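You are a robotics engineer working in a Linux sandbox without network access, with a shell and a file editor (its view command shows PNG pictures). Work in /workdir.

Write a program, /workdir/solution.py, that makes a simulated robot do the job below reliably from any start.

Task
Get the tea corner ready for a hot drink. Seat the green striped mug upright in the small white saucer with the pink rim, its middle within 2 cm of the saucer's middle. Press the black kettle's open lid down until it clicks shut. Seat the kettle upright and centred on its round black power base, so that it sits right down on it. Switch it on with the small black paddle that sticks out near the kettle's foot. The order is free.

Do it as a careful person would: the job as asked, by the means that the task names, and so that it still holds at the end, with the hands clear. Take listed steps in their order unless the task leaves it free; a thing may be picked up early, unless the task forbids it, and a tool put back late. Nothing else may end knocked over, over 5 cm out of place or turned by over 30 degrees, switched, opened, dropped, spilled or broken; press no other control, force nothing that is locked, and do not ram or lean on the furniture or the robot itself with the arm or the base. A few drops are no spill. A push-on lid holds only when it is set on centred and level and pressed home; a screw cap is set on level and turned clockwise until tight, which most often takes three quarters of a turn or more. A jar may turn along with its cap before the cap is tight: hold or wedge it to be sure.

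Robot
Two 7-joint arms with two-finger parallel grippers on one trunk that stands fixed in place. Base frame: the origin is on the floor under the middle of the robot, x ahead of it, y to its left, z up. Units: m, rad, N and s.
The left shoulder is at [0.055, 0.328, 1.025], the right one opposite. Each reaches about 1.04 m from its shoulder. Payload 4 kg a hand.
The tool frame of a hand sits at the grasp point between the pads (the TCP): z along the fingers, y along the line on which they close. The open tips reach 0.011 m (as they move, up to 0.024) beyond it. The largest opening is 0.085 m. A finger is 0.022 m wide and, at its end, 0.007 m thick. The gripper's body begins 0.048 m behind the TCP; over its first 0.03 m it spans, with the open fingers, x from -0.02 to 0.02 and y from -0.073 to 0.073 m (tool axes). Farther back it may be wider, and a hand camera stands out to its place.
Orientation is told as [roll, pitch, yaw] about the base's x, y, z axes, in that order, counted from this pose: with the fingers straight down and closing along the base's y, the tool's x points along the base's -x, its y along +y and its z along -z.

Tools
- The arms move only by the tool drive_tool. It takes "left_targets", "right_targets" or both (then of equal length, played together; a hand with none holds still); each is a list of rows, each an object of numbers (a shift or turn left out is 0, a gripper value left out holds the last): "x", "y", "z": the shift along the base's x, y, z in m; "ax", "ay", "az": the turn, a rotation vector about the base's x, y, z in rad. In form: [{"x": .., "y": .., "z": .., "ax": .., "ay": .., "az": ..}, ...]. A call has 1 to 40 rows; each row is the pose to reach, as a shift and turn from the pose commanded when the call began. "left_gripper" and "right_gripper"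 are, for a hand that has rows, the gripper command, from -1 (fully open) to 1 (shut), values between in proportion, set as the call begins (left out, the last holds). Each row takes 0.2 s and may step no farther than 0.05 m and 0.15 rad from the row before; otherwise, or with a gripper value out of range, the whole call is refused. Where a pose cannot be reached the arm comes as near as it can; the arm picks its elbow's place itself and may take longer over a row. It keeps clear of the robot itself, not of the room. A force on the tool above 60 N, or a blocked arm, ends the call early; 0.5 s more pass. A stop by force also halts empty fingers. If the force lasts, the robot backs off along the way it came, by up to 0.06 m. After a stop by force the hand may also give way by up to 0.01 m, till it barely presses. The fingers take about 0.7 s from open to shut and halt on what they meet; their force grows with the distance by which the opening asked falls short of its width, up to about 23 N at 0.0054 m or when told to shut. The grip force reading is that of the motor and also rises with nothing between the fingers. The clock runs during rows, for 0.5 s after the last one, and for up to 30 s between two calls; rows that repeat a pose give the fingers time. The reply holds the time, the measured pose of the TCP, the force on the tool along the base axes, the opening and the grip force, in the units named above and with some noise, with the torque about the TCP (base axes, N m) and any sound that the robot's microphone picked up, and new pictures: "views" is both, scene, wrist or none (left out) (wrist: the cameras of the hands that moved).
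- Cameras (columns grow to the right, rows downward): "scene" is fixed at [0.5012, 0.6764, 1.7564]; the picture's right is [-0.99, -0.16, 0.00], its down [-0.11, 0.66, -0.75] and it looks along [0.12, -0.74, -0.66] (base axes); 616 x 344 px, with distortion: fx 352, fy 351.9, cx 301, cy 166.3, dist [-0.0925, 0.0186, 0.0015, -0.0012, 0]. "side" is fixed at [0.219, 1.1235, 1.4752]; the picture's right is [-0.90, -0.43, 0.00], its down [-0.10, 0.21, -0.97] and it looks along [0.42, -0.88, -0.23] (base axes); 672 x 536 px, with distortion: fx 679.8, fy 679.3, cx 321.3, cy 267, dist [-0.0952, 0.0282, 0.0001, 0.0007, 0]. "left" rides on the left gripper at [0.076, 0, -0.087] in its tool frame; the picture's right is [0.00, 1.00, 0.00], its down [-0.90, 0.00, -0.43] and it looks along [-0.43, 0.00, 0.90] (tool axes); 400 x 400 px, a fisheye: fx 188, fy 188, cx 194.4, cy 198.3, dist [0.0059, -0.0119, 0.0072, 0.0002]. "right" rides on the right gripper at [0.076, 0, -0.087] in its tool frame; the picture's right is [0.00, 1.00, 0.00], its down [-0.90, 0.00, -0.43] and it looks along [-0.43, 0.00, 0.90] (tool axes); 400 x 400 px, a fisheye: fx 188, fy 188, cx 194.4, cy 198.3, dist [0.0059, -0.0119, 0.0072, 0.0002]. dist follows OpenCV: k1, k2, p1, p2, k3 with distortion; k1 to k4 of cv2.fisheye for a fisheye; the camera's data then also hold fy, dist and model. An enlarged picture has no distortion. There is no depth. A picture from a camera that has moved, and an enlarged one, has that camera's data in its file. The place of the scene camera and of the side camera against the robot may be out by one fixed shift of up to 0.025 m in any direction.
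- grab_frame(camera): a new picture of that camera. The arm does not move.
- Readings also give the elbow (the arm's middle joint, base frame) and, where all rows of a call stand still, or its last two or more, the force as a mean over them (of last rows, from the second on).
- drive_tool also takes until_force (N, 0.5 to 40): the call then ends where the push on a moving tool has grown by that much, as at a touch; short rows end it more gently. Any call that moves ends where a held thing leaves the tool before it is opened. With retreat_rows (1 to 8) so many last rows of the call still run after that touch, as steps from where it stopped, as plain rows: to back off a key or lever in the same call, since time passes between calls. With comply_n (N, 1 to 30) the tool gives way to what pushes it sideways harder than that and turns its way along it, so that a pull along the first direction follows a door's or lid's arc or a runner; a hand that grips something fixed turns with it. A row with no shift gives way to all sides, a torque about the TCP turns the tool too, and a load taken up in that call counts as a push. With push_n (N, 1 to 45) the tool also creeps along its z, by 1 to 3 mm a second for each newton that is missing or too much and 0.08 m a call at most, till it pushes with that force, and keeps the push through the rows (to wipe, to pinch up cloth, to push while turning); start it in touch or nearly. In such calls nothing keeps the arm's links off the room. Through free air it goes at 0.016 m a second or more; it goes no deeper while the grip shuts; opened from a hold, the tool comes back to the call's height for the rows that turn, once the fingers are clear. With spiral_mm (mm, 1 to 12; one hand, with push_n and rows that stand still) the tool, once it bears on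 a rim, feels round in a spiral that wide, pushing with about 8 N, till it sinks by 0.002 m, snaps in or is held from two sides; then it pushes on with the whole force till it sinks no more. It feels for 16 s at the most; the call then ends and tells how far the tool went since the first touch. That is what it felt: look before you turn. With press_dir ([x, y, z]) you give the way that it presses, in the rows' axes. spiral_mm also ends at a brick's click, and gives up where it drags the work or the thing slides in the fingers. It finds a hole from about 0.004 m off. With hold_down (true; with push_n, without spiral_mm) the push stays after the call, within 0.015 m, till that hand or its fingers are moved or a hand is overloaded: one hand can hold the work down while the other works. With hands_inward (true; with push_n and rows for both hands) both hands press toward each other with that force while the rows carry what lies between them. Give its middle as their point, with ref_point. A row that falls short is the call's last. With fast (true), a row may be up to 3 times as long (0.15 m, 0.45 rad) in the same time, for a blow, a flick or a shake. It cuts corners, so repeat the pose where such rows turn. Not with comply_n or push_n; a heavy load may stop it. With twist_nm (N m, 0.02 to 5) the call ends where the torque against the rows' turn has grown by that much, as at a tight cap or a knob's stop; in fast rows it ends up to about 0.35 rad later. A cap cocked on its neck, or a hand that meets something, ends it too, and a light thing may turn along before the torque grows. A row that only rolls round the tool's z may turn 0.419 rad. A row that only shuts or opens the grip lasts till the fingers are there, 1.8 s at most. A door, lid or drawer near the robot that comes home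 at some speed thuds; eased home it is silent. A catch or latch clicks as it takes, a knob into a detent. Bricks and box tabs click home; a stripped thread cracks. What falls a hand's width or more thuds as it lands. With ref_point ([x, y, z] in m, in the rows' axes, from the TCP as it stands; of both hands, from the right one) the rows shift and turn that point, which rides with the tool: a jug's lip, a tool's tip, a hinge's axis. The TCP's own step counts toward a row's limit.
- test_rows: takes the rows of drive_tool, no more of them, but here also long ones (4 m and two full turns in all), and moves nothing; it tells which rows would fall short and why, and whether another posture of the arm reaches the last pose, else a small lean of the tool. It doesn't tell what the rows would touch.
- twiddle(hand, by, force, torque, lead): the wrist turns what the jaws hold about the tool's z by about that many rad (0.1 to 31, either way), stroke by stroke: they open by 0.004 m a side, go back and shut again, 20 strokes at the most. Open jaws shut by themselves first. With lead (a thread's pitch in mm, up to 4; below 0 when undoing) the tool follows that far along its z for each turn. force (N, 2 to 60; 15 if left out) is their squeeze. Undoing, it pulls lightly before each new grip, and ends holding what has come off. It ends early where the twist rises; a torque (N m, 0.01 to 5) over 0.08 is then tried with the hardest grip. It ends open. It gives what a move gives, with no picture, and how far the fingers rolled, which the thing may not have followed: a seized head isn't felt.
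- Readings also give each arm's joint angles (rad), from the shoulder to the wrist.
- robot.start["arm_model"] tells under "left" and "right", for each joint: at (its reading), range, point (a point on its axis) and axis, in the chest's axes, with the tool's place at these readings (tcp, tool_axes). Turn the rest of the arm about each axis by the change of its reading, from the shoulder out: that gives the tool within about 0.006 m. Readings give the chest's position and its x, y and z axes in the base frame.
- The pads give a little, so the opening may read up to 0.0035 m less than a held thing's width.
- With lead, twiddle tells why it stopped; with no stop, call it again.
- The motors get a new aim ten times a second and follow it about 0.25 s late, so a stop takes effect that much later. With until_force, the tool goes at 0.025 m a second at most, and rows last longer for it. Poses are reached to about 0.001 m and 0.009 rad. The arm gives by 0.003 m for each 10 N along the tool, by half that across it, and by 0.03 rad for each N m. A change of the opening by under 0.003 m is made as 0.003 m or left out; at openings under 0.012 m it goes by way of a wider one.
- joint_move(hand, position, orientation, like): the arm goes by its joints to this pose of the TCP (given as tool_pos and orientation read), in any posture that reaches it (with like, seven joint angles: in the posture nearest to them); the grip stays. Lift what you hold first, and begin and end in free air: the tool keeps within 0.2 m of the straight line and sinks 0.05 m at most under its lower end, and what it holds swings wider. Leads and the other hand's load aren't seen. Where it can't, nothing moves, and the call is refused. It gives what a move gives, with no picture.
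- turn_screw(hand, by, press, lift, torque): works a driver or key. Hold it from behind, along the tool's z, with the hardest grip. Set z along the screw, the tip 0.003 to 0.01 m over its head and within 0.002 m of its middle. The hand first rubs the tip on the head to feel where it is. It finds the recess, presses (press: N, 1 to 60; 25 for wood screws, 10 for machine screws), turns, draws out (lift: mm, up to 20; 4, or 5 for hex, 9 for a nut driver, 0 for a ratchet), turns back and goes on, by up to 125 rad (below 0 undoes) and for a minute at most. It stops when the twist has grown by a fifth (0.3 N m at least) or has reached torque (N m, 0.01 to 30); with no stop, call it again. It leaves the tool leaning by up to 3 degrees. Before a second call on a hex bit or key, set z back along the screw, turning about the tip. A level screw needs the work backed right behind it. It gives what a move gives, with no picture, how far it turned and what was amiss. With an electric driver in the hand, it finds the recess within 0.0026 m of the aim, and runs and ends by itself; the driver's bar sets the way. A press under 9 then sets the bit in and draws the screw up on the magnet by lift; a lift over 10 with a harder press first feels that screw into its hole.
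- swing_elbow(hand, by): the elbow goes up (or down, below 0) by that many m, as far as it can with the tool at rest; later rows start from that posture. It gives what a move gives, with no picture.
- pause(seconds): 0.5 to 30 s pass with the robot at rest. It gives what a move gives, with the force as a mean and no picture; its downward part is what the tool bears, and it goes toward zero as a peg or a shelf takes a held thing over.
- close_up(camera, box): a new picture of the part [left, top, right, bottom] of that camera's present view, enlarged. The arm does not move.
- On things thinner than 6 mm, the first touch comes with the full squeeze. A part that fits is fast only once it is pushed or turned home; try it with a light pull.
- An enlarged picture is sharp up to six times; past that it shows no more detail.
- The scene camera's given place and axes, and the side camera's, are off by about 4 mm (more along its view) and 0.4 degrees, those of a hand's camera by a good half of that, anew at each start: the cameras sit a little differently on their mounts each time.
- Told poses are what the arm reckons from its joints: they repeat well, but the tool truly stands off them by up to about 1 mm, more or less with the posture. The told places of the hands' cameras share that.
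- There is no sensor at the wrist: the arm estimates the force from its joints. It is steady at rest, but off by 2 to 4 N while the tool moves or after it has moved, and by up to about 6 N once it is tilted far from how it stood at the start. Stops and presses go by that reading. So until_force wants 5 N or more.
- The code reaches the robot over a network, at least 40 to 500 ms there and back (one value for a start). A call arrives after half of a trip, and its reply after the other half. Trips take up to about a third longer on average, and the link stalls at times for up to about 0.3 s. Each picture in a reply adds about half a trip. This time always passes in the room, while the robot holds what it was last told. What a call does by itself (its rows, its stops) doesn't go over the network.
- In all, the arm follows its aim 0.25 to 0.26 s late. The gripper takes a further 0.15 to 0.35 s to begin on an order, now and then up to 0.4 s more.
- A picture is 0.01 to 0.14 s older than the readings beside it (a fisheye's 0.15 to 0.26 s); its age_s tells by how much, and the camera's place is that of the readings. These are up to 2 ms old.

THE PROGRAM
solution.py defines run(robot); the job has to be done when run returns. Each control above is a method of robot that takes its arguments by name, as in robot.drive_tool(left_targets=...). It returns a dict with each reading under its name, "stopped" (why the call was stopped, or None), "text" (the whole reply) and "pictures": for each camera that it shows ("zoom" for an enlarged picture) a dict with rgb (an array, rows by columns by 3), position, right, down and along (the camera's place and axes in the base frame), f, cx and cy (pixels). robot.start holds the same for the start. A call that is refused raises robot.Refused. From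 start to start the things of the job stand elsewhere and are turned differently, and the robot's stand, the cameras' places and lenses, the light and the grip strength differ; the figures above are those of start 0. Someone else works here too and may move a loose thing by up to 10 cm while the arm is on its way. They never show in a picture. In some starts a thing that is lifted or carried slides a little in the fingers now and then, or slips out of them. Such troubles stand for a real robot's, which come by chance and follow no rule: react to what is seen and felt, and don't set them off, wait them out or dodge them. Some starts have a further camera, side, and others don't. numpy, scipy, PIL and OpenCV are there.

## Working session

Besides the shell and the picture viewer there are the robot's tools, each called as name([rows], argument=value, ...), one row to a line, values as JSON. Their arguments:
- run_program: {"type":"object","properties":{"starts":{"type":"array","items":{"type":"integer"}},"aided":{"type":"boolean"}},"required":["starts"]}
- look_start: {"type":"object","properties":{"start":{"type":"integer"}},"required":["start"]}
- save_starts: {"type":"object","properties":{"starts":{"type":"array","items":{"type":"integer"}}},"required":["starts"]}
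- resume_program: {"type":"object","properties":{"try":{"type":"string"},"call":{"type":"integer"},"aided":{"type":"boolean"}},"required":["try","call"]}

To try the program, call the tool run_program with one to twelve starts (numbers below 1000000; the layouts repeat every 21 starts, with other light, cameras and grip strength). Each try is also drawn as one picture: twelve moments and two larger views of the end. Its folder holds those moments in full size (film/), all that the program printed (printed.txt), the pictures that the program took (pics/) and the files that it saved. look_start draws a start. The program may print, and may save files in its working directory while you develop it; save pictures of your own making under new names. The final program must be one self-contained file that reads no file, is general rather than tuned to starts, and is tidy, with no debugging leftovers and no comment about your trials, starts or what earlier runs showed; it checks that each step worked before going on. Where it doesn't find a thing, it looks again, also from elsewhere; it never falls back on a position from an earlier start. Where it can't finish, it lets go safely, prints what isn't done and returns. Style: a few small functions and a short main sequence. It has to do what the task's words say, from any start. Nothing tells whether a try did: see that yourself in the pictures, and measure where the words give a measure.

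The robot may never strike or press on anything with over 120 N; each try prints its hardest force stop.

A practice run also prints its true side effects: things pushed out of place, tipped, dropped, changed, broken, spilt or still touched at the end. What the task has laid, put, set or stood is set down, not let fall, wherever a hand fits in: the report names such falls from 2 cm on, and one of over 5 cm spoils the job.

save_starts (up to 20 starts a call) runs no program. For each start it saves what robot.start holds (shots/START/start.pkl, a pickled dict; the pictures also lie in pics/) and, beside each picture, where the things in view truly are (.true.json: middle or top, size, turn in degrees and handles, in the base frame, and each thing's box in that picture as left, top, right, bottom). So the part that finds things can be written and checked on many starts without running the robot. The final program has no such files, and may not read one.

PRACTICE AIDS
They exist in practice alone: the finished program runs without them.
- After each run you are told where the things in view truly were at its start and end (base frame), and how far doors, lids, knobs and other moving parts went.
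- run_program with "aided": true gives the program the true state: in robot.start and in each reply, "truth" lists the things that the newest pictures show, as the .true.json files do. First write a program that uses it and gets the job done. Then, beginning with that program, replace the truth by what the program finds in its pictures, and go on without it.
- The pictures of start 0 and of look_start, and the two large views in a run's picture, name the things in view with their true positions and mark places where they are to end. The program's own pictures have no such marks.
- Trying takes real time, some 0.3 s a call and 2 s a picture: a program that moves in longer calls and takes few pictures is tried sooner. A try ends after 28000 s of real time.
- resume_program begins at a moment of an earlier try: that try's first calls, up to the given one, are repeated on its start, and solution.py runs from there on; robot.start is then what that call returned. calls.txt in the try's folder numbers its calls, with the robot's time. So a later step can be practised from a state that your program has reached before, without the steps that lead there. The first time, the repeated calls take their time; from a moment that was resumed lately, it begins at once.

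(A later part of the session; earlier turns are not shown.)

```bash
cd /workdir && ls && cat aid1.py && cat dev.py && cat tab.txt
```

```text
aid1.py
dev.py
mot0.py
pics
runs
shots
solution.py
start0
t1.py
t2.py
t3.py
t4.py
tab.py
tab.txt
v
import pickle
import numpy as np
from scipy.spatial.transform import Rotation as Rot
rad=np.radians
UP=np.array([0,0,1.]); DOWN_POSE=np.diag([-1.,1,-1]); TOP=.945
LOG=[]
import builtins
OUT=open('log.txt','w')
def print(*a): builtins.print(*a,file=OUT,flush=True)
def unit(a): return np.array([np.cos(a),np.sin(a),0.])
def turn(v): return Rot.from_rotvec(v).as_matrix()
def wrap(a): return (a+np.pi)%(2*np.pi)-np.pi
def heading(v): return np.arctan2(v[1],v[0])
def facing(az,tilt):
    z=unit(az)*np.cos(tilt)-UP*np.sin(tilt); x=unit(az)*np.sin(tilt)+UP*np.cos(tilt)
    return np.c_[x,np.cross(z,x),z]
def project(p,X):
    d=np.asarray(X,float)-p['position']
    x,y,z=d@p['right'],d@p['down'],d@p['along']
    r=np.hypot(x,y)+1e-12; t=np.arctan2(r,z); s=t/r
    return np.stack([p['cx']+p['f']*x*s,p['cy']+p['f']*y*s],-1)
class Hand:
    def __init__(s,robot,side):
        s.robot=robot; s.side=side; s.model=robot.start['arm_model'][side]; s.read(robot.start)
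        s.shoulder=np.array(s.model['point'][1])+robot.start['chest position']
    def read(s,r):
        s.r=r; g=lambda k:np.array(r[f'{s.side}_{k}'])
        s.pos=g('tool_pos'); s.rot=Rot.from_euler('xyz',g('orientation')).as_matrix()@DOWN_POSE
        s.force=g('ft_force'); s.torque=g('ft_torque'); s.gap=float(g('finger_gap')); s.q=g('joint angles'); s.elbow=g('elbow')
        return r
    def rows(s,poses,step=.04,spin=.12):
        out=[]; p,R=s.pos,s.rot
        for P,Q in poses:
            Q=R if Q is None else Q
            w=Rot.from_matrix(Q@R.T).as_rotvec()
            n=int(max(1,np.ceil(np.linalg.norm(P-p)/step),np.ceil(np.linalg.norm(w)/spin)))
            for t in np.arange(1,n+1)/n:
                d=p+(P-p)*t-s.pos; v=Rot.from_matrix(turn(w*t)@R@s.rot.T).as_rotvec()
                out.append(dict(zip(('x','y','z','ax','ay','az'),map(float,(*d,*v)))))
            p,R=P,Q
        return out
    def go(s,poses,grip=None,step=.04,spin=.12,tag='',**kw):
        rows=s.rows(poses,step,spin)
        while len(rows)>40: step*=1.1; spin=min(spin*1.1,.145); rows=s.rows(poses,step,spin)
        kw[s.side+'_targets']=rows
        if grip is not None: kw[s.side+'_gripper']=grip
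        s.read(s.robot.drive_tool(**kw)); s.log(tag,'miss %.4f'%np.linalg.norm(s.pos-poses[-1][0]))
    def grip(s,g,n=5,**kw):
        s.read(s.robot.drive_tool(**{s.side+'_targets':[{'x':0.}]*n,s.side+'_gripper':g},**kw)); s.log('grip')
    def log(s,tag,ex=''):
        r=s.r
        other=[l for l in r['text'].split('\n') if not l.startswith(('left_','right_','chest','t:','right joints','left joints'))]
        print(s.side[0],tag,r['t'],s.pos,'F',s.force,'gap',s.gap,'q',s.q.round(1),'E',s.elbow.round(2),ex,other or '')
    def look(s,tag,centre=None,radius=None):
        r=s.robot.grab_frame(camera=s.side); p=r['pictures'][s.side]
        T=dict(TRUTH); TRUTH.update({t['name']+('_top' if 'top' in t else ''):t for t in r['truth']})
        pics=[p]
        if centre is not None:
            uv=project(p,centre); h=p['f']*np.arcsin(min(.8,radius/np.linalg.norm(centre-p['position'])))
            box=np.clip(np.r_[uv-h,uv+h],0,399).astype(int).tolist()
            pics.append(s.robot.close_up(camera=s.side,box=box)['pictures']['zoom'])
        LOG.append(dict(tag=tag,side=s.side,pics=pics,truth=dict(TRUTH),pos=s.pos,rot=s.rot,gap=s.gap))
TRUTH={}
def kettle():
    k=TRUTH['kettle']
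    A=[[.029,0,.1025],[.116,0,.119]]; B=[k['centre'],k['handles'][0]]
    if k['tilt']<1:
        R=turn(UP*rad(k['yaw'])); return np.array(k['centre'])-R@A[0],R
    A=np.array(A+[[.0592,0,.209],[.0339,-.0591,.022]]); B=np.array(B+[TRUTH['kettle lid']['pivot'],TRUTH['kettle switch']['pivot']])
    R=Rot.align_vectors(B-B.mean(0),A-A.mean(0))[0].as_matrix()
    return B.mean(0)-R@A.mean(0),R
def krep(tag):
    c,R=kettle(); print('   K',tag,c.round(4),'yaw %.1f'%np.degrees(heading(R[:,0])),'lean(u,v)',np.degrees(R[2,:2]).round(1),'lid',TRUTH['kettle lid']['now'],'sw',TRUTH['kettle switch']['now'],'off',(c-base()).round(4))
def base(): return np.array(TRUTH['kettle base_top']['top'])
def mug():
    m=TRUTH['green mug']; a=rad(m['yaw']); return np.array(m['centre'])-.0205*unit(a)-.0475*UP,a
def saucer(): return np.array(TRUTH['rose saucer']['centre'])-.01*UP
def toward(h,P,az,spread):
    return az+np.clip(wrap(heading(P-h.shoulder)-az),-spread,spread)
def run(robot):
    try: main(robot)
    finally: pickle.dump(LOG,open('log.pkl','wb'))
def main(robot):
    TRUTH.update({t['name']+('_top' if 'top' in t else ''):t for t in robot.start['truth']})
    L,H=Hand(robot,'left'),Hand(robot,'right')
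    rest={}
    for h,y in ((L,.26),(H,-.26)):
        ax=np.array(h.model['axis'][6])*-np.sign(h.q[6])
        h.go([(h.pos,turn(ax*a)@h.rot) for a in (1.57,3.1)],spin=.4,tag='flip')
        rest[h]=(np.array([.32,y,1.22]),facing(-np.sign(y)*rad(12),rad(45)))
        h.go([rest[h]],tag='survey'); h.look('survey')
    # lid
    c,K=kettle(); yaw=heading(K[:,0]); P=lambda u,v,z:c+K@[u,v,z]
    R=facing(toward(H,c,yaw+np.pi,rad(55)),rad(45))
    H.go([(H.pos+.08*UP,None),(P(.17,0,.33),R)],grip=1,tag='lidpre'); H.look('lidpre',P(.03,0,.16),.2)
    c,K=kettle()
    tip=.024*R[:,2]-.011*R[:,0]
    def lid(a,along=.0715,off=.03):
        a=rad(a); return P(.0592-along*np.cos(a)+off*np.sin(a),0,.209+along*np.sin(a)+off*np.cos(a))-tip
    H.go([(lid(82,off=.055),R)],tag='lid0')
    H.go([(lid(a),R) for a in (82,65,45,25,12)],step=.008,until_force=15,tag='lid1')
    H.go([(lid(12),R),(lid(12)-.03*UP,R)],step=.003,until_force=30,tag='press')
    H.go([(H.pos+.04*UP,R),(P(.17,0,.33),R)],tag='up'); H.look('lidpost',P(.03,0,.16),.2); krep('lid')
    # wedge
    c,K=kettle(); yaw=heading(K[:,0]); G=P(.119,0,.125)
    side=1 if wrap(yaw-heading(H.shoulder-G))<0 else -1
    R=facing(yaw-side*np.pi/2,rad(12))@turn([0,0,-side*rad(90-48)])
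    print('side',side)
    S=G-.1*R[:,2]
    H.go([(np.r_[S[:2],c[2]+.28],R),(S,R)],grip=-1,tag='wpre'); H.look('wpre',P(.05,0,.11),.16); L.look('wpreL'); krep('wpre')
    c,K=kettle(); G=P(.119,0,.125)
    H.go([(G-.04*R[:,2],R),(G,R)],step=.01,until_force=10,tag='in')
    H.grip(1,7); H.look('shut'); krep('shut')
    H.go([(H.pos+.04*UP,None)],step=.005,tag='lift'); H.look('lift'); L.look('liftL'); krep('lift')
    def carry(foot,goal,**kw):
        c,K=kettle(); D=turn(UP*goal)@K.T
        n=max(1,int(abs(wrap(goal-heading(K[:,0])))/.3)+1); w=Rot.from_matrix(D).as_rotvec()
        H.go([(c+(foot-c)*t+turn(w*t)@(H.pos-c),turn(w*t)@H.rot) for t in np.arange(1,n+1)/n],**kw)
    goal=rad(160 if side>0 else 230)
    b=base(); carry(b+.022*UP,goal,step=.02,spin=.06,tag='carry')
    az=rad(115)
    L.go([(b+.30*unit(az)+.22*UP,facing(az+np.pi,rad(25)))],tag='obs')
    L.look('hover',b+.09*UP,.2); H.look('hoverH'); krep('hover')
    b=base(); carry(b+.012*UP,goal,step=.005,spin=.03,tag='carry2')
    L.look('hover2',b+.09*UP,.2); H.look('hover2H'); krep('hover2')
    b=base(); carry(b+.010*UP,goal,step=.005,spin=.03,tag='carry3')
    H.go([(H.pos-.025*UP,None)],step=.002,until_force=10,tag='down'); L.look('down'); krep('down')
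    H.grip(-1,6); L.look('open'); krep('open')
    S=H.pos-.1*H.rot[:,2]
    H.go([(S,None)],step=.02,tag='out'); L.look('seated',b+.09*UP,.2); H.look('seatedH'); krep('seated')
    L.go([rest[L]],tag='rest')
    # switch
    c,K=kettle(); yaw=heading(K[:,0]); pd=yaw-rad(60); S1=c+.108*unit(pd)+.026*UP
    R=facing(toward(H,S1,pd+np.pi,rad(45)),rad(50)); tip=.024*R[:,2]-.011*R[:,0]
    A=S1-tip+.02*UP; B=A-.1*R[:,2]
    H.go([(np.r_[H.pos[:2],c[2]+.28],None),(np.r_[B[:2],c[2]+.28],R),(B,R)],grip=1,tag='spre'); H.look('spre',P(.03,-.04,.08),.15)
    H.go([(A,R)],step=.02,tag='sA'); H.look('sA',S1,.05)
    H.go([(A-.04*UP,R)],step=.002,until_force=10,tag='spress'); H.look('sdown'); krep('sdown')
    H.go([(A,R)],step=.02,tag='sA'); H.look('sA2',S1,.05)
    H.go([(B,R)],tag='sB'); H.look('spost',P(.03,-.04,.08),.15); krep('spost')
    H.go([(B-.05*R[:,2]+.1*UP,R),rest[H]],tag='rest')
    # mug
    L.look('survey2'); H.look('survey2')
    m,a=mug(); R=facing(toward(L,m,a+np.pi,rad(35)),rad(50)); G=m+.068*UP
    L.go([(G-.11*R[:,2],R)],tag='mpre'); L.look('mpre',m+.05*UP,.1)
    m,a=mug(); G=m+.068*UP
    L.go([(G-.06*R[:,2],R),(G,R)],step=.01,until_force=8,tag='min'); L.grip(1,6)
    L.go([(L.pos+.035*UP,None)],step=.01,tag='mlift'); L.look('mlift'); print(TRUTH['green mug'])
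    s=saucer(); m,a=mug(); off=L.pos-m
    d=(s-m)*[1,1,0]; d/=np.linalg.norm(d)
    L.go([(s-.11*d+off+.035*UP,None)],step=.025,tag='mnear'); L.look('mnear',s+.02*UP,.1)
    s=saucer(); m,a=mug(); off=L.pos-m
    L.go([(s+off+.035*UP-.004*unit(a),None)],step=.02,tag='mover'); L.look('mover'); H.look('moverH',s+.05*UP,.12)
    L.go([(L.pos-.045*UP,None)],step=.003,until_force=6,tag='mdown'); L.look('mdown'); print(TRUTH['green mug'])
    L.grip(-1,5); L.go([(L.pos-.11*L.rot[:,2],None)],step=.02,tag='mout'); L.look('mpost',s+.05*UP,.1)
    print(TRUTH['green mug'],TRUTH['rose saucer'],mug()[0]-saucer())
    L.go([rest[L]],tag='rest'); L.look('end'); H.look('end')
import pickle, json, glob, numpy as np, cv2
def load(i):
    s=pickle.load(open(f'/workdir/shots/{i}/start.pkl','rb'))
    th={}
    for f in glob.glob(f'/workdir/shots/{i}/pics/000*.true.json'):
        th.update(names(json.load(open(f))['things']))
    return s,th
def names(things):
    return {t['name']+('_top' if 'top' in t else ''):t for t in things}
def proj(p,X):
    d=np.asarray(X,float)-p['position']
    x,y,z=d@p['right'],d@p['down'],d@p['along']
    m=p.get('model')
    if m=='fisheye':
        r=np.hypot(x,y)+1e-12; t=np.arctan2(r,z); k=p['dist']
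        s=t*(1+k[0]*t**2+k[1]*t**4+k[2]*t**6+k[3]*t**8)/r
        a,b=x*s,y*s
    else:
        a,b=x/z,y/z
        if m=='radial':
            k=p['dist']; r2=a*a+b*b; s=1+k[0]*r2+k[1]*r2**2+k[4]*r2**3
            a,b=a*s+2*k[2]*a*b+k[3]*(r2+2*a*a), b*s+k[2]*(r2+2*b*b)+2*k[3]*a*b
    return np.stack([p['cx']+p['f']*a,p['cy']+p.get('fy',p['f'])*b],-1)
def ray(p,uv):
    uv=np.atleast_2d(np.asarray(uv,float))
    K=np.array([[p['f'],0,p['cx']],[0,p.get('fy',p['f']),p['cy']],[0,0,1]])
    m=p.get('model')
    if m=='fisheye': n=cv2.fisheye.undistortPoints(uv[None],K,np.array(p['dist']))[0]
    elif m=='radial': n=cv2.undistortPoints(uv[None],K,np.array(p['dist']))[:,0]
    else: n=(uv-K[:2,2])/p['f']
    d=n[:,:1]*p['right']+n[:,1:]*p['down']+p['along']
    return d/np.linalg.norm(d,axis=1,keepdims=True)
def hit(p,uv,n,c):
    d=ray(p,uv); n=np.asarray(n,float)
    t=(c-p['position']@n)/(d@n)
    return p['position']+t[:,None]*d
def circ(c,r,z,n=64):
    a=np.linspace(0,2*np.pi,n)
    return np.c_[c[0]+r*np.cos(a),c[1]+r*np.sin(a),np.full(n,z)]
def draw(im,p,X,col=(0,255,255),s=1):
    uv=proj(p,X)*s+(s-1)/2
    cv2.polylines(im,[np.clip(uv*16,-1e6,1e6).astype(np.int32)],False,col,1,cv2.LINE_AA,4)
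def bgr(p,g=1,s=1):
    im=np.clip(255*(p['rgb'][...,::-1]/255.)**g,0,255).astype('uint8').copy()
    return im if s==1 else cv2.resize(im,None,fx=s,fy=s,interpolation=cv2.INTER_CUBIC)
def sheet(ims,n,path):
    h=max(i.shape[0] for i in ims); w=max(i.shape[1] for i in ims)
    ims=[cv2.copyMakeBorder(i,0,h-i.shape[0],0,w-i.shape[1],0) for i in ims]
    while len(ims)%n: ims.append(ims[0]*0)
    cv2.imwrite(path,np.vstack([np.hstack(ims[j:j+n]) for j in range(0,len(ims),n)]))
--- 0 ['scene', 'right', 'left', 'side'] [0.5012 0.6764 1.7564] [ 0.1186 -0.7374 -0.6649] 352.0 (344, 616, 3) [0.3739, 0.3354, 1.1296] [0.3732, -0.3358, 1.1289] [-0.0001, -0.0, 1.0246]
    green mug {'centre': [0.757, 0.305, 0.993], 'size': [0.117, 0.076, 0.095], 'yaw': 180.0, 'foot_top_z': [0.945, 1.04], 'handles': [[0.71, 0.305, 1.002]]}
    kettle {'centre': [0.657, -0.063, 1.047], 'size': [0.205, 0.148, 0.205], 'yaw': 170.0, 'foot_top_z': [0.945, 1.15], 'handles': [[0.571, -0.048, 1.064]]}
    kettle base {'centre': [0.682, -0.449, 0.956], 'size': [0.172, 0.172, 0.023], 'yaw': 173.0, 'foot_top_z': [0.945, 0.968]}
    kettle base_top {'top': [0.682, -0.449, 0.962], 'size': [0.02, 0.02], 'yaw': 103.0}
    kettle lid {'centre': [0.634, -0.06, 1.209], 'handles': [[0.614, -0.056, 1.228]], 'axis': [-0.17, -0.99, 0.0], 'pivot': [0.627, -0.058, 1.154], 'now': 81.9, 'shut_open': [0.0, 82.0]}
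    kettle switch {'centre': [0.648, 0.033, 0.967], 'handles': [[0.646, 0.038, 0.971]], 'axis': [-0.94, -0.34, 0.0], 'pivot': [0.662, -0.004, 0.967], 'now': -0.0, 'shut_open': [0.0, 14.0]}
    rose saucer {'centre': [0.761, 0.11, 0.955], 'size': [0.106, 0.101, 0.02], 'yaw': 78.0, 'foot_top_z': [0.945, 0.965]}
--- 1 ['scene', 'right', 'left', 'side'] [0.3114 0.9149 2.024 ] [ 0.1843 -0.673  -0.7164] 438.1 (344, 616, 3) [0.3738, 0.3356, 1.1295] [0.3735, -0.3353, 1.1292] [0.0002, -0.0002, 1.025]
    green mug {'centre': [0.612, 0.385, 0.993], 'size': [0.117, 0.076, 0.095], 'yaw': 180.0, 'foot_top_z': [0.945, 1.04], 'handles': [[0.565, 0.385, 1.002]]}
    kettle {'centre': [0.6, 0.035, 1.047], 'size': [0.205, 0.148, 0.205], 'yaw': 176.0, 'foot_top_z': [0.945, 1.15], 'handles': [[0.513, 0.041, 1.064]]}
    kettle base {'centre': [0.76, -0.209, 0.956], 'size': [0.172, 0.172, 0.023], 'yaw': -163.0, 'foot_top_z': [0.945, 0.968]}
    kettle base_top {'top': [0.76, -0.209, 0.962], 'size': [0.02, 0.02], 'yaw': 127.0}
    kettle lid {'centre': [0.578, 0.036, 1.209], 'handles': [[0.557, 0.038, 1.228]], 'axis': [-0.07, -1.0, 0.0], 'pivot': [0.57, 0.037, 1.154], 'now': 81.9, 'shut_open': [0.0, 82.0]}
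    kettle switch {'centre': [0.582, 0.13, 0.967], 'handles': [[0.58, 0.134, 0.971]], 'axis': [-0.9, -0.44, 0.0], 'pivot': [0.599, 0.094, 0.967], 'now': -0.0, 'shut_open': [0.0, 14.0]}
    rose saucer {'centre': [0.716, 0.235, 0.955], 'size': [0.106, 0.101, 0.02], 'yaw': -20.0, 'foot_top_z': [0.945, 0.965]}
--- 2 ['scene', 'right', 'left', 'side'] [0.592  0.5856 1.9063] [ 0.0762 -0.5786 -0.812 ] 374.4 (344, 616, 3) [0.3734, 0.3354, 1.1286] [0.3737, -0.3349, 1.1291] [-0.0001, 0.0001, 1.0247]
    green mug {'centre': [0.641, 0.311, 0.993], 'size': [0.117, 0.076, 0.095], 'yaw': 180.0, 'foot_top_z': [0.945, 1.04], 'handles': [[0.594, 0.311, 1.002]]}
    kettle {'centre': [0.769, -0.021, 1.047], 'size': [0.205, 0.148, 0.205], 'yaw': -175.0, 'foot_top_z': [0.945, 1.15], 'handles': [[0.682, -0.029, 1.064]]}
    kettle base_top {'top': [0.814, -0.31, 0.962], 'size': [0.02, 0.02], 'yaw': -11.0}
    kettle lid {'centre': [0.747, -0.023, 1.209], 'handles': [[0.726, -0.025, 1.228]], 'axis': [0.09, -1.0, 0.0], 'pivot': [0.739, -0.023, 1.154], 'now': 81.9, 'shut_open': [0.0, 82.0]}
    kettle switch {'centre': [0.736, 0.07, 0.967], 'handles': [[0.733, 0.074, 0.971]], 'axis': [-0.82, -0.57, 0.0], 'pivot': [0.759, 0.038, 0.967], 'now': -0.0, 'shut_open': [0.0, 14.0]}
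    rose saucer {'centre': [0.853, 0.232, 0.955], 'size': [0.106, 0.101, 0.02], 'yaw': -128.0, 'foot_top_z': [0.945, 0.965]}
--- 3 ['scene', 'right', 'left', 'side'] [ 0.4797 -1.316   2.1034] [ 0.0519  0.7962 -0.6028] 438.1 (344, 616, 3) [0.3739, 0.3353, 1.1296] [0.3739, -0.3359, 1.129] [-0.0, 0.0, 1.0246]
< truncated lines 248-327 >
...': [0.571, -0.013, 1.047], 'size': [0.205, 0.148, 0.205], 'yaw': 94.0, 'foot_top_z': [0.945, 1.15], 'handles': [[0.565, 0.074, 1.064]]}
    kettle base {'centre': [0.664, -0.364, 0.956], 'size': [0.172, 0.172, 0.023], 'yaw': -74.0, 'foot_top_z': [0.945, 0.968]}
    kettle base_top {'top': [0.664, -0.364, 0.962], 'size': [0.02, 0.02], 'yaw': -144.0}
    kettle lid {'centre': [0.569, 0.009, 1.209], 'handles': [[0.568, 0.03, 1.228]], 'axis': [-1.0, -0.07, 0.0], 'pivot': [0.569, 0.017, 1.154], 'now': 81.9, 'shut_open': [0.0, 82.0]}
    kettle switch {'centre': [0.662, 0.018, 0.967], 'handles': [[0.666, 0.02, 0.971]], 'axis': [-0.56, 0.83, 0.0], 'pivot': [0.63, -0.004, 0.967], 'now': -0.0, 'shut_open': [0.0, 14.0]}
    rose saucer {'centre': [0.789, -0.009, 0.955], 'size': [0.106, 0.101, 0.02], 'yaw': 170.0, 'foot_top_z': [0.945, 0.965]}
--- 14 ['scene', 'right', 'left', 'side'] [0.2701 0.4762 1.9575] [ 0.2687 -0.4357 -0.8591] 332.4 (344, 616, 3) [0.3732, 0.3358, 1.1297] [0.3738, -0.3354, 1.1291] [0.0001, 0.0001, 1.0247]
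    green mug {'centre': [0.564, 0.38, 0.993], 'size': [0.117, 0.076, 0.095], 'yaw': 180.0, 'foot_top_z': [0.945, 1.04], 'handles': [[0.517, 0.38, 1.002]]}
    kettle {'centre': [0.647, -0.072, 1.047], 'size': [0.205, 0.148, 0.205], 'yaw': 179.0, 'foot_top_z': [0.945, 1.15], 'handles': [[0.56, -0.07, 1.064]]}
    kettle base {'centre': [0.673, -0.36, 0.956], 'size': [0.172, 0.172, 0.023], 'yaw': -46.0, 'foot_top_z': [0.945, 0.968]}
    kettle base_top {'top': [0.673, -0.36, 0.962], 'size': [0.02, 0.02], 'yaw': -116.0}
    kettle lid {'centre': [0.625, -0.072, 1.209], 'handles': [[0.604, -0.071, 1.228]], 'axis': [-0.02, -1.0, 0.0], 'pivot': [0.617, -0.072, 1.154], 'now': 81.9, 'shut_open': [0.0, 82.0]}
    kettle switch {'centre': [0.625, 0.021, 0.967], 'handles': [[0.622, 0.026, 0.971]], 'axis': [-0.88, -0.48, 0.0], 'pivot': [0.643, -0.013, 0.967], 'now': -0.0, 'shut_open': [0.0, 14.0]}
    rose saucer {'centre': [0.666, 0.087, 0.955], 'size': [0.106, 0.101, 0.02], 'yaw': -14.0, 'foot_top_z': [0.945, 0.965]}
--- 15 ['scene', 'right', 'left', 'side'] [ 0.5928 -0.529   1.9272] [-0.0892  0.5446 -0.8339] 320.3 (344, 616, 3) [0.3123, 0.5576, 1.1294] [0.374, -0.3354, 1.1293] [0.0001, -0.0001, 1.0247]
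    green mug {'centre': [0.545, 0.483, 0.993], 'size': [0.117, 0.076, 0.095], 'yaw': 180.0, 'foot_top_z': [0.945, 1.04], 'handles': [[0.498, 0.483, 1.002]]}
    kettle {'centre': [0.56, -0.071, 1.047], 'size': [0.205, 0.148, 0.205], 'yaw': 83.0, 'foot_top_z': [0.945, 1.15], 'handles': [[0.571, 0.015, 1.064]]}
    kettle base {'centre': [0.641, -0.334, 0.956], 'size': [0.172, 0.172, 0.023], 'yaw': -48.0, 'foot_top_z': [0.945, 0.968]}
    kettle base_top {'top': [0.641, -0.334, 0.962], 'size': [0.02, 0.02], 'yaw': -118.0}
    kettle lid {'centre': [0.562, -0.049, 1.209], 'handles': [[0.565, -0.028, 1.228]], 'axis': [-0.99, 0.13, 0.0], 'pivot': [0.564, -0.041, 1.154], 'now': 81.9, 'shut_open': [0.0, 82.0]}
    kettle switch {'centre': [0.655, -0.059, 0.967], 'handles': [[0.66, -0.057, 0.971]], 'axis': [-0.38, 0.92, 0.0], 'pivot': [0.619, -0.074, 0.967], 'now': -0.0, 'shut_open': [0.0, 14.0]}
    rose saucer {'centre': [0.767, 0.211, 0.955], 'size': [0.106, 0.101, 0.02], 'yaw': 25.0, 'foot_top_z': [0.945, 0.965]}
--- 16 ['scene', 'right', 'left', 'side'] [0.5324 0.8056 1.7153] [ 0.1153 -0.7868 -0.6063] 346.0 (344, 616, 3) [0.3736, 0.3357, 1.1293] [0.3741, -0.3354, 1.1292] [0.0, -0.0001, 1.0249]
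    green mug {'centre': [0.794, 0.398, 0.993], 'size': [0.117, 0.076, 0.095], 'yaw': 180.0, 'foot_top_z': [0.945, 1.04], 'handles': [[0.747, 0.398, 1.002]]}
    kettle {'centre': [0.641, -0.004, 1.047], 'size': [0.205, 0.148, 0.205], 'yaw': -139.0, 'foot_top_z': [0.945, 1.15], 'handles': [[0.575, -0.061, 1.064]]}
    kettle base {'centre': [0.776, -0.26, 0.956], 'size': [0.172, 0.172, 0.023], 'yaw': 82.0, 'foot_top_z': [0.945, 0.968]}
    kettle base_top {'top': [0.776, -0.26, 0.962], 'size': [0.02, 0.02], 'yaw': 12.0}
    kettle lid {'centre': [0.624, -0.019, 1.209], 'handles': [[0.608, -0.032, 1.228]], 'axis': [0.65, -0.76, 0.0], 'pivot': [0.618, -0.024, 1.154], 'now': 81.9, 'shut_open': [0.0, 82.0]}
    kettle switch {'centre': [0.562, 0.051, 0.967], 'handles': [[0.557, 0.052, 0.971]], 'axis': [-0.33, -0.94, 0.0], 'pivot': [0.599, 0.038, 0.967], 'now': -0.0, 'shut_open': [0.0, 14.0]}
    rose saucer {'centre': [0.857, 0.19, 0.955], 'size': [0.106, 0.101, 0.02], 'yaw': 30.0, 'foot_top_z': [0.945, 0.965]}
--- 17 ['scene', 'right', 'left', 'side'] [ 0.3336 -1.0033  1.9121] [ 0.2048  0.7593 -0.6177] 438.1 (344, 616, 3) [0.3732, 0.3349, 1.1288] [0.3741, -0.3355, 1.129] [0.0002, 0.0002, 1.0246]
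    green mug {'centre': [0.759, 0.39, 0.993], 'size': [0.117, 0.076, 0.095], 'yaw': 180.0, 'foot_top_z': [0.945, 1.04], 'handles': [[0.712, 0.39, 1.002]]}
    kettle {'centre': [0.627, -0.026, 1.047], 'size': [0.205, 0.148, 0.205], 'yaw': 87.0, 'foot_top_z': [0.945, 1.15], 'handles': [[0.632, 0.061, 1.064]]}
    kettle base {'centre': [0.731, -0.381, 0.956], 'size': [0.172, 0.172, 0.023], 'yaw': 6.0, 'foot_top_z': [0.945, 0.968]}
    kettle base_top {'top': [0.731, -0.381, 0.962], 'size': [0.02, 0.02], 'yaw': -64.0}
    kettle lid {'centre': [0.628, -0.004, 1.209], 'handles': [[0.629, 0.017, 1.228]], 'axis': [-1.0, 0.06, 0.0], 'pivot': [0.629, 0.004, 1.154], 'now': 81.9, 'shut_open': [0.0, 82.0]}
    kettle switch {'centre': [0.721, -0.007, 0.967], 'handles': [[0.726, -0.005, 0.971]], 'axis': [-0.44, 0.9, 0.0], 'pivot': [0.686, -0.025, 0.967], 'now': -0.0, 'shut_open': [0.0, 14.0]}
    rose saucer {'centre': [0.815, -0.026, 0.955], 'size': [0.106, 0.101, 0.02], 'yaw': 0.0, 'foot_top_z': [0.945, 0.965]}
--- 18 ['scene', 'right', 'left', 'side'] [0.6498 0.6912 1.8871] [-0.1141 -0.6256 -0.7718] 316.4 (344, 616, 3) [0.3733, 0.3352, 1.1301] [0.3737, -0.3358, 1.1292] [0.0002, -0.0, 1.025]
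    green mug {'centre': [0.65, 0.397, 0.993], 'size': [0.117, 0.076, 0.095], 'yaw': 180.0, 'foot_top_z': [0.945, 1.04], 'handles': [[0.603, 0.397, 1.002]]}
    kettle {'centre': [0.623, -0.088, 1.047], 'size': [0.205, 0.148, 0.205], 'yaw': -140.0, 'foot_top_z': [0.945, 1.15], 'handles': [[0.557, -0.144, 1.064]]}
    kettle base {'centre': [0.767, -0.397, 0.956], 'size': [0.172, 0.172, 0.023], 'yaw': 160.0, 'foot_top_z': [0.945, 0.968]}
    kettle base_top {'top': [0.767, -0.397, 0.962], 'size': [0.02, 0.02], 'yaw': 90.0}
    kettle lid {'centre': [0.606, -0.103, 1.209], 'handles': [[0.59, -0.116, 1.228]], 'axis': [0.65, -0.76, 0.0], 'pivot': [0.6, -0.107, 1.154], 'now': 81.9, 'shut_open': [0.0, 82.0]}
    kettle switch {'centre': [0.544, -0.033, 0.967], 'handles': [[0.539, -0.031, 0.971]], 'axis': [-0.34, -0.94, 0.0], 'pivot': [0.581, -0.046, 0.967], 'now': -0.0, 'shut_open': [0.0, 14.0]}
    rose saucer {'centre': [0.747, 0.167, 0.955], 'size': [0.106, 0.101, 0.02], 'yaw': -165.0, 'foot_top_z': [0.945, 0.965]}
--- 19 ['scene', 'right', 'left', 'side'] [0.3385 0.5194 1.9333] [ 0.154  -0.5314 -0.833 ] 365.2 (344, 616, 3) [0.3732, 0.3359, 1.1293] [0.3736, -0.3354, 1.1292] [0.0001, 0.0001, 1.0246]
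    green mug {'centre': [0.538, 0.323, 0.993], 'size': [0.117, 0.076, 0.095], 'yaw': 180.0, 'foot_top_z': [0.945, 1.04], 'handles': [[0.491, 0.323, 1.002]]}
    kettle {'centre': [0.566, -0.08, 1.047], 'size': [0.205, 0.148, 0.205], 'yaw': 180.0, 'foot_top_z': [0.945, 1.15], 'handles': [[0.479, -0.079, 1.064]]}
    kettle base {'centre': [0.735, -0.416, 0.956], 'size': [0.172, 0.172, 0.023], 'yaw': 109.0, 'foot_top_z': [0.945, 0.968]}
    kettle base_top {'top': [0.735, -0.416, 0.962], 'size': [0.02, 0.02], 'yaw': 39.0}
    kettle lid {'centre': [0.544, -0.08, 1.209], 'handles': [[0.523, -0.08, 1.228]], 'axis': [-0.01, -1.0, 0.0], 'pivot': [0.536, -0.08, 1.154], 'now': 81.9, 'shut_open': [0.0, 82.0]}
    kettle switch {'centre': [0.542, 0.013, 0.967], 'handles': [[0.54, 0.018, 0.971]], 'axis': [-0.87, -0.49, 0.0], 'pivot': [0.561, -0.021, 0.967], 'now': -0.0, 'shut_open': [0.0, 14.0]}
    rose saucer {'centre': [0.746, 0.05, 0.955], 'size': [0.106, 0.101, 0.02], 'yaw': -166.0, 'foot_top_z': [0.945, 0.965]}
--- 20 ['scene', 'right', 'left', 'side'] [ 0.5432 -0.7312  1.8294] [-0.0152  0.64   -0.7682] 350.0 (344, 616, 3) [0.3738, 0.335, 1.1295] [0.3738, -0.3351, 1.1294] [0.0001, 0.0, 1.0247]
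    green mug {'centre': [0.823, 0.279, 0.993], 'size': [0.117, 0.076, 0.095], 'yaw': 180.0, 'foot_top_z': [0.945, 1.04], 'handles': [[0.776, 0.279, 1.002]]}
    kettle {'centre': [0.568, -0.177, 1.047], 'size': [0.205, 0.148, 0.205], 'yaw': 88.0, 'foot_top_z': [0.945, 1.15], 'handles': [[0.571, -0.09, 1.064]]}
    kettle base {'centre': [0.746, -0.42, 0.956], 'size': [0.172, 0.172, 0.023], 'yaw': -80.0, 'foot_top_z': [0.945, 0.968]}
    kettle base_top {'top': [0.746, -0.42, 0.962], 'size': [0.02, 0.02], 'yaw': -150.0}
    kettle lid {'centre': [0.568, -0.155, 1.209], 'handles': [[0.57, -0.134, 1.228]], 'axis': [-1.0, 0.03, 0.0], 'pivot': [0.569, -0.147, 1.154], 'now': 81.9, 'shut_open': [0.0, 82.0]}
    kettle switch {'centre': [0.662, -0.156, 0.967], 'handles': [[0.666, -0.153, 0.971]], 'axis': [-0.47, 0.88, 0.0], 'pivot': [0.627, -0.174, 0.967], 'now': -0.0, 'shut_open': [0.0, 14.0]}
    rose saucer {'centre': [0.769, 0.052, 0.955], 'size': [0.106, 0.101, 0.02], 'yaw': 139.0, 'foot_top_z': [0.945, 0.965]}
--- 21 ['scene', 'right', 'left', 'side'] [0.5849 0.6689 1.7742] [ 0.0087 -0.718  -0.696 ] 341.3 (344, 616, 3) [0.3733, 0.3363, 1.1296] [0.3732, -0.3358, 1.1291] [0.0, 0.0001, 1.0247]
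    green mug {'centre': [0.757, 0.305, 0.993], 'size': [0.117, 0.076, 0.095], 'yaw': 180.0, 'foot_top_z': [0.945, 1.04], 'handles': [[0.71, 0.305, 1.002]]}
    kettle {'centre': [0.657, -0.063, 1.047], 'size': [0.205, 0.148, 0.205], 'yaw': 170.0, 'foot_top_z': [0.945, 1.15], 'handles': [[0.571, -0.048, 1.064]]}
    kettle base {'centre': [0.682, -0.449, 0.956], 'size': [0.172, 0.172, 0.023], 'yaw': 173.0, 'foot_top_z': [0.945, 0.968]}
    kettle base_top {'top': [0.682, -0.449, 0.962], 'size': [0.02, 0.02], 'yaw': 103.0}
    kettle lid {'centre': [0.634, -0.06, 1.209], 'handles': [[0.614, -0.056, 1.228]], 'axis': [-0.17, -0.99, 0.0], 'pivot': [0.627, -0.058, 1.154], 'now': 81.9, 'shut_open': [0.0, 82.0]}
    kettle switch {'centre': [0.648, 0.033, 0.967], 'handles': [[0.646, 0.038, 0.971]], 'axis': [-0.94, -0.34, 0.0], 'pivot': [0.662, -0.004, 0.967], 'now': -0.0, 'shut_open': [0.0, 14.0]}
    rose saucer {'centre': [0.761, 0.11, 0.955], 'size': [0.106, 0.101, 0.02], 'yaw': 78.0, 'foot_top_z': [0.945, 0.965]}
--- 22 ['scene', 'right', 'left', 'side'] [0.3862 0.7001 1.75  ] [ 0.1669 -0.707  -0.6872] 345.0 (344, 616, 3) [0.374, 0.3357, 1.1295] [0.3736, -0.3353, 1.1294] [-0.0001, 0.0001, 1.0249]
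    green mug {'centre': [0.612, 0.385, 0.993], 'size': [0.117, 0.076, 0.095], 'yaw': 180.0, 'foot_top_z': [0.945, 1.04], 'handles': [[0.565, 0.385, 1.002]]}
    kettle {'centre': [0.6, 0.035, 1.047], 'size': [0.205, 0.148, 0.205], 'yaw': 176.0, 'foot_top_z': [0.945, 1.15], 'handles': [[0.513, 0.041, 1.064]]}
    kettle base {'centre': [0.76, -0.209, 0.956], 'size': [0.172, 0.172, 0.023], 'yaw': -163.0, 'foot_top_z': [0.945, 0.968]}
    kettle base_top {'top': [0.76, -0.209, 0.962], 'size': [0.02, 0.02], 'yaw': 127.0}
    kettle lid {'centre': [0.578, 0.036, 1.209], 'handles': [[0.557, 0.038, 1.228]], 'axis': [-0.07, -1.0, 0.0], 'pivot': [0.57, 0.037, 1.154], 'now': 81.9, 'shut_open': [0.0, 82.0]}
    kettle switch {'centre': [0.582, 0.13, 0.967], 'handles': [[0.58, 0.134, 0.971]], 'axis': [-0.9, -0.44, 0.0], 'pivot': [0.599, 0.094, 0.967], 'now': -0.0, 'shut_open': [0.0, 14.0]}
    rose saucer {'centre': [0.716, 0.235, 0.955], 'size': [0.106, 0.101, 0.02], 'yaw': -20.0, 'foot_top_z': [0.945, 0.965]}
--- 23 ['scene', 'right', 'left', 'side'] [0.0554 0.8399 1.9384] [ 0.5079 -0.5983 -0.6198] 438.1 (344, 616, 3) [0.3736, 0.3352, 1.1291] [0.3738, -0.3358, 1.1295] [0.0001, 0.0001, 1.0248]
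--- 24 ['scene', 'right', 'left', 'side'] [ 0.3115 -0.3934  1.9048] [ 0.3344  0.4743 -0.8144] 438.1 (344, 616, 3) [0.3735, 0.3353, 1.1293] [0.3737, -0.3358, 1.1294] [-0.0001, -0.0, 1.0247]
--- 25 ['scene', 'right', 'left', 'side'] [ 0.3494 -0.686   2.1908] [ 0.2086  0.5397 -0.8156] 438.1 (344, 616, 3) [0.373, 0.3358, 1.1298] [0.3739, -0.3359, 1.1291] [0.0001, 0.0001, 1.0248]
--- 26 ['scene', 'right', 'left', 'side'] [0.6292 0.6233 1.7698] [-0.1196 -0.7009 -0.7032] 347.8 (344, 616, 3) [0.3729, 0.3362, 1.1293] [0.3739, -0.3355, 1.1292] [0.0, -0.0001, 1.0248]
--- 27 ['scene', 'right', 'left', 'side'] [-0.125  -0.5663  2.1057] [ 0.5224  0.4455 -0.7271] 438.1 (344, 616, 3) [0.3739, 0.3353, 1.1296] [0.3731, -0.3354, 1.1291] [0.0001, -0.0001, 1.0246]
--- 28 ['scene', 'right', 'left', 'side'] [0.2551 0.7296 2.2032] [ 0.2265 -0.539  -0.8112] 438.1 (344, 616, 3) [0.3741, 0.3352, 1.1295] [0.3735, -0.3354, 1.1293] [-0.0, 0.0, 1.0251]
--- 29 ['scene', 'right', 'left', 'side'] [0.4967 0.7051 1.8861] [ 0.0884 -0.6051 -0.7912] 400.9 (344, 616, 3) [0.3738, 0.3352, 1.1295] [0.3731, -0.3349, 1.1296] [0.0001, 0.0002, 1.0248]
--- 30 ['scene', 'right', 'left', 'side'] [0.642  0.7349 2.2198] [-0.0241 -0.5541 -0.8321] 438.1 (344, 616, 3) [0.3737, 0.3353, 1.1295] [0.3739, -0.3354, 1.1289] [0.0001, 0.0, 1.0247]
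--- 31 ['scene', 'right', 'left', 'side'] [0.6418 0.9228 2.0016] [-0.1018 -0.7372 -0.668 ] 438.1 (344, 616, 3) [0.3732, 0.3345, 1.1292] [0.3732, -0.3356, 1.1292] [-0.0, 0.0001, 1.0248]
--- 32 ['scene', 'right', 'left', 'side'] [0.4349 0.5174 1.9409] [ 0.1032 -0.5694 -0.8155] 382.2 (344, 616, 3) [0.3731, 0.3343, 1.1289] [0.3741, -0.3353, 1.1296] [0.0, 0.0, 1.0247]
--- 33 ['scene', 'right', 'left', 'side'] [0.2593 0.9165 2.0514] [ 0.2755 -0.6773 -0.6822] 438.1 (344, 616, 3) [0.3735, 0.3352, 1.1289] [0.3741, -0.3354, 1.1294] [-0.0, 0.0002, 1.0248]
--- 34 ['scene', 'right', 'left', 'side'] [ 0.5431 -0.6427  1.8211] [-0.0095  0.6425 -0.7663] 326.5 (344, 616, 3) [0.3732, 0.3355, 1.1291] [0.3737, -0.3352, 1.1294] [-0.0001, 0.0, 1.0246]
--- 35 ['scene', 'right', 'left', 'side'] [ 0.3544 -0.7592  1.644 ] [ 0.2139  0.7937 -0.5694] 341.7 (344, 616, 3) [0.3735, 0.3351, 1.1289] [0.3739, -0.3362, 1.1289] [-0.0, -0.0, 1.0251]
--- 36 ['scene', 'right', 'left', 'side'] [ 0.4596 -0.4642  1.9724] [ 0.035   0.5047 -0.8626] 322.0 (344, 616, 3) [0.312, 0.558, 1.1292] [0.374, -0.3358, 1.1293] [-0.0001, -0.0, 1.0248]
--- 37 ['scene', 'right', 'left', 'side'] [0.6445 0.7939 1.7391] [-0.0345 -0.7595 -0.6496] 325.4 (344, 616, 3) [0.3739, 0.3352, 1.1294] [0.3736, -0.3352, 1.1293] [-0.0, -0.0001, 1.0248]
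--- 38 ['scene', 'right', 'left', 'side'] [ 0.547  -0.5603  1.9265] [ 0.0222  0.5423 -0.8399] 329.6 (344, 616, 3) [0.3737, 0.3353, 1.1296] [0.3738, -0.3357, 1.129] [-0.0, 0.0, 1.0249]
--- 39 ['scene', 'right', 'left', 'side'] [ 0.2582 -0.4975  1.9724] [ 0.3753  0.4717 -0.7979] 438.1 (344, 616, 3) [0.374, 0.3353, 1.1294] [0.3739, -0.3354, 1.1295] [-0.0002, -0.0001, 1.0249]
```

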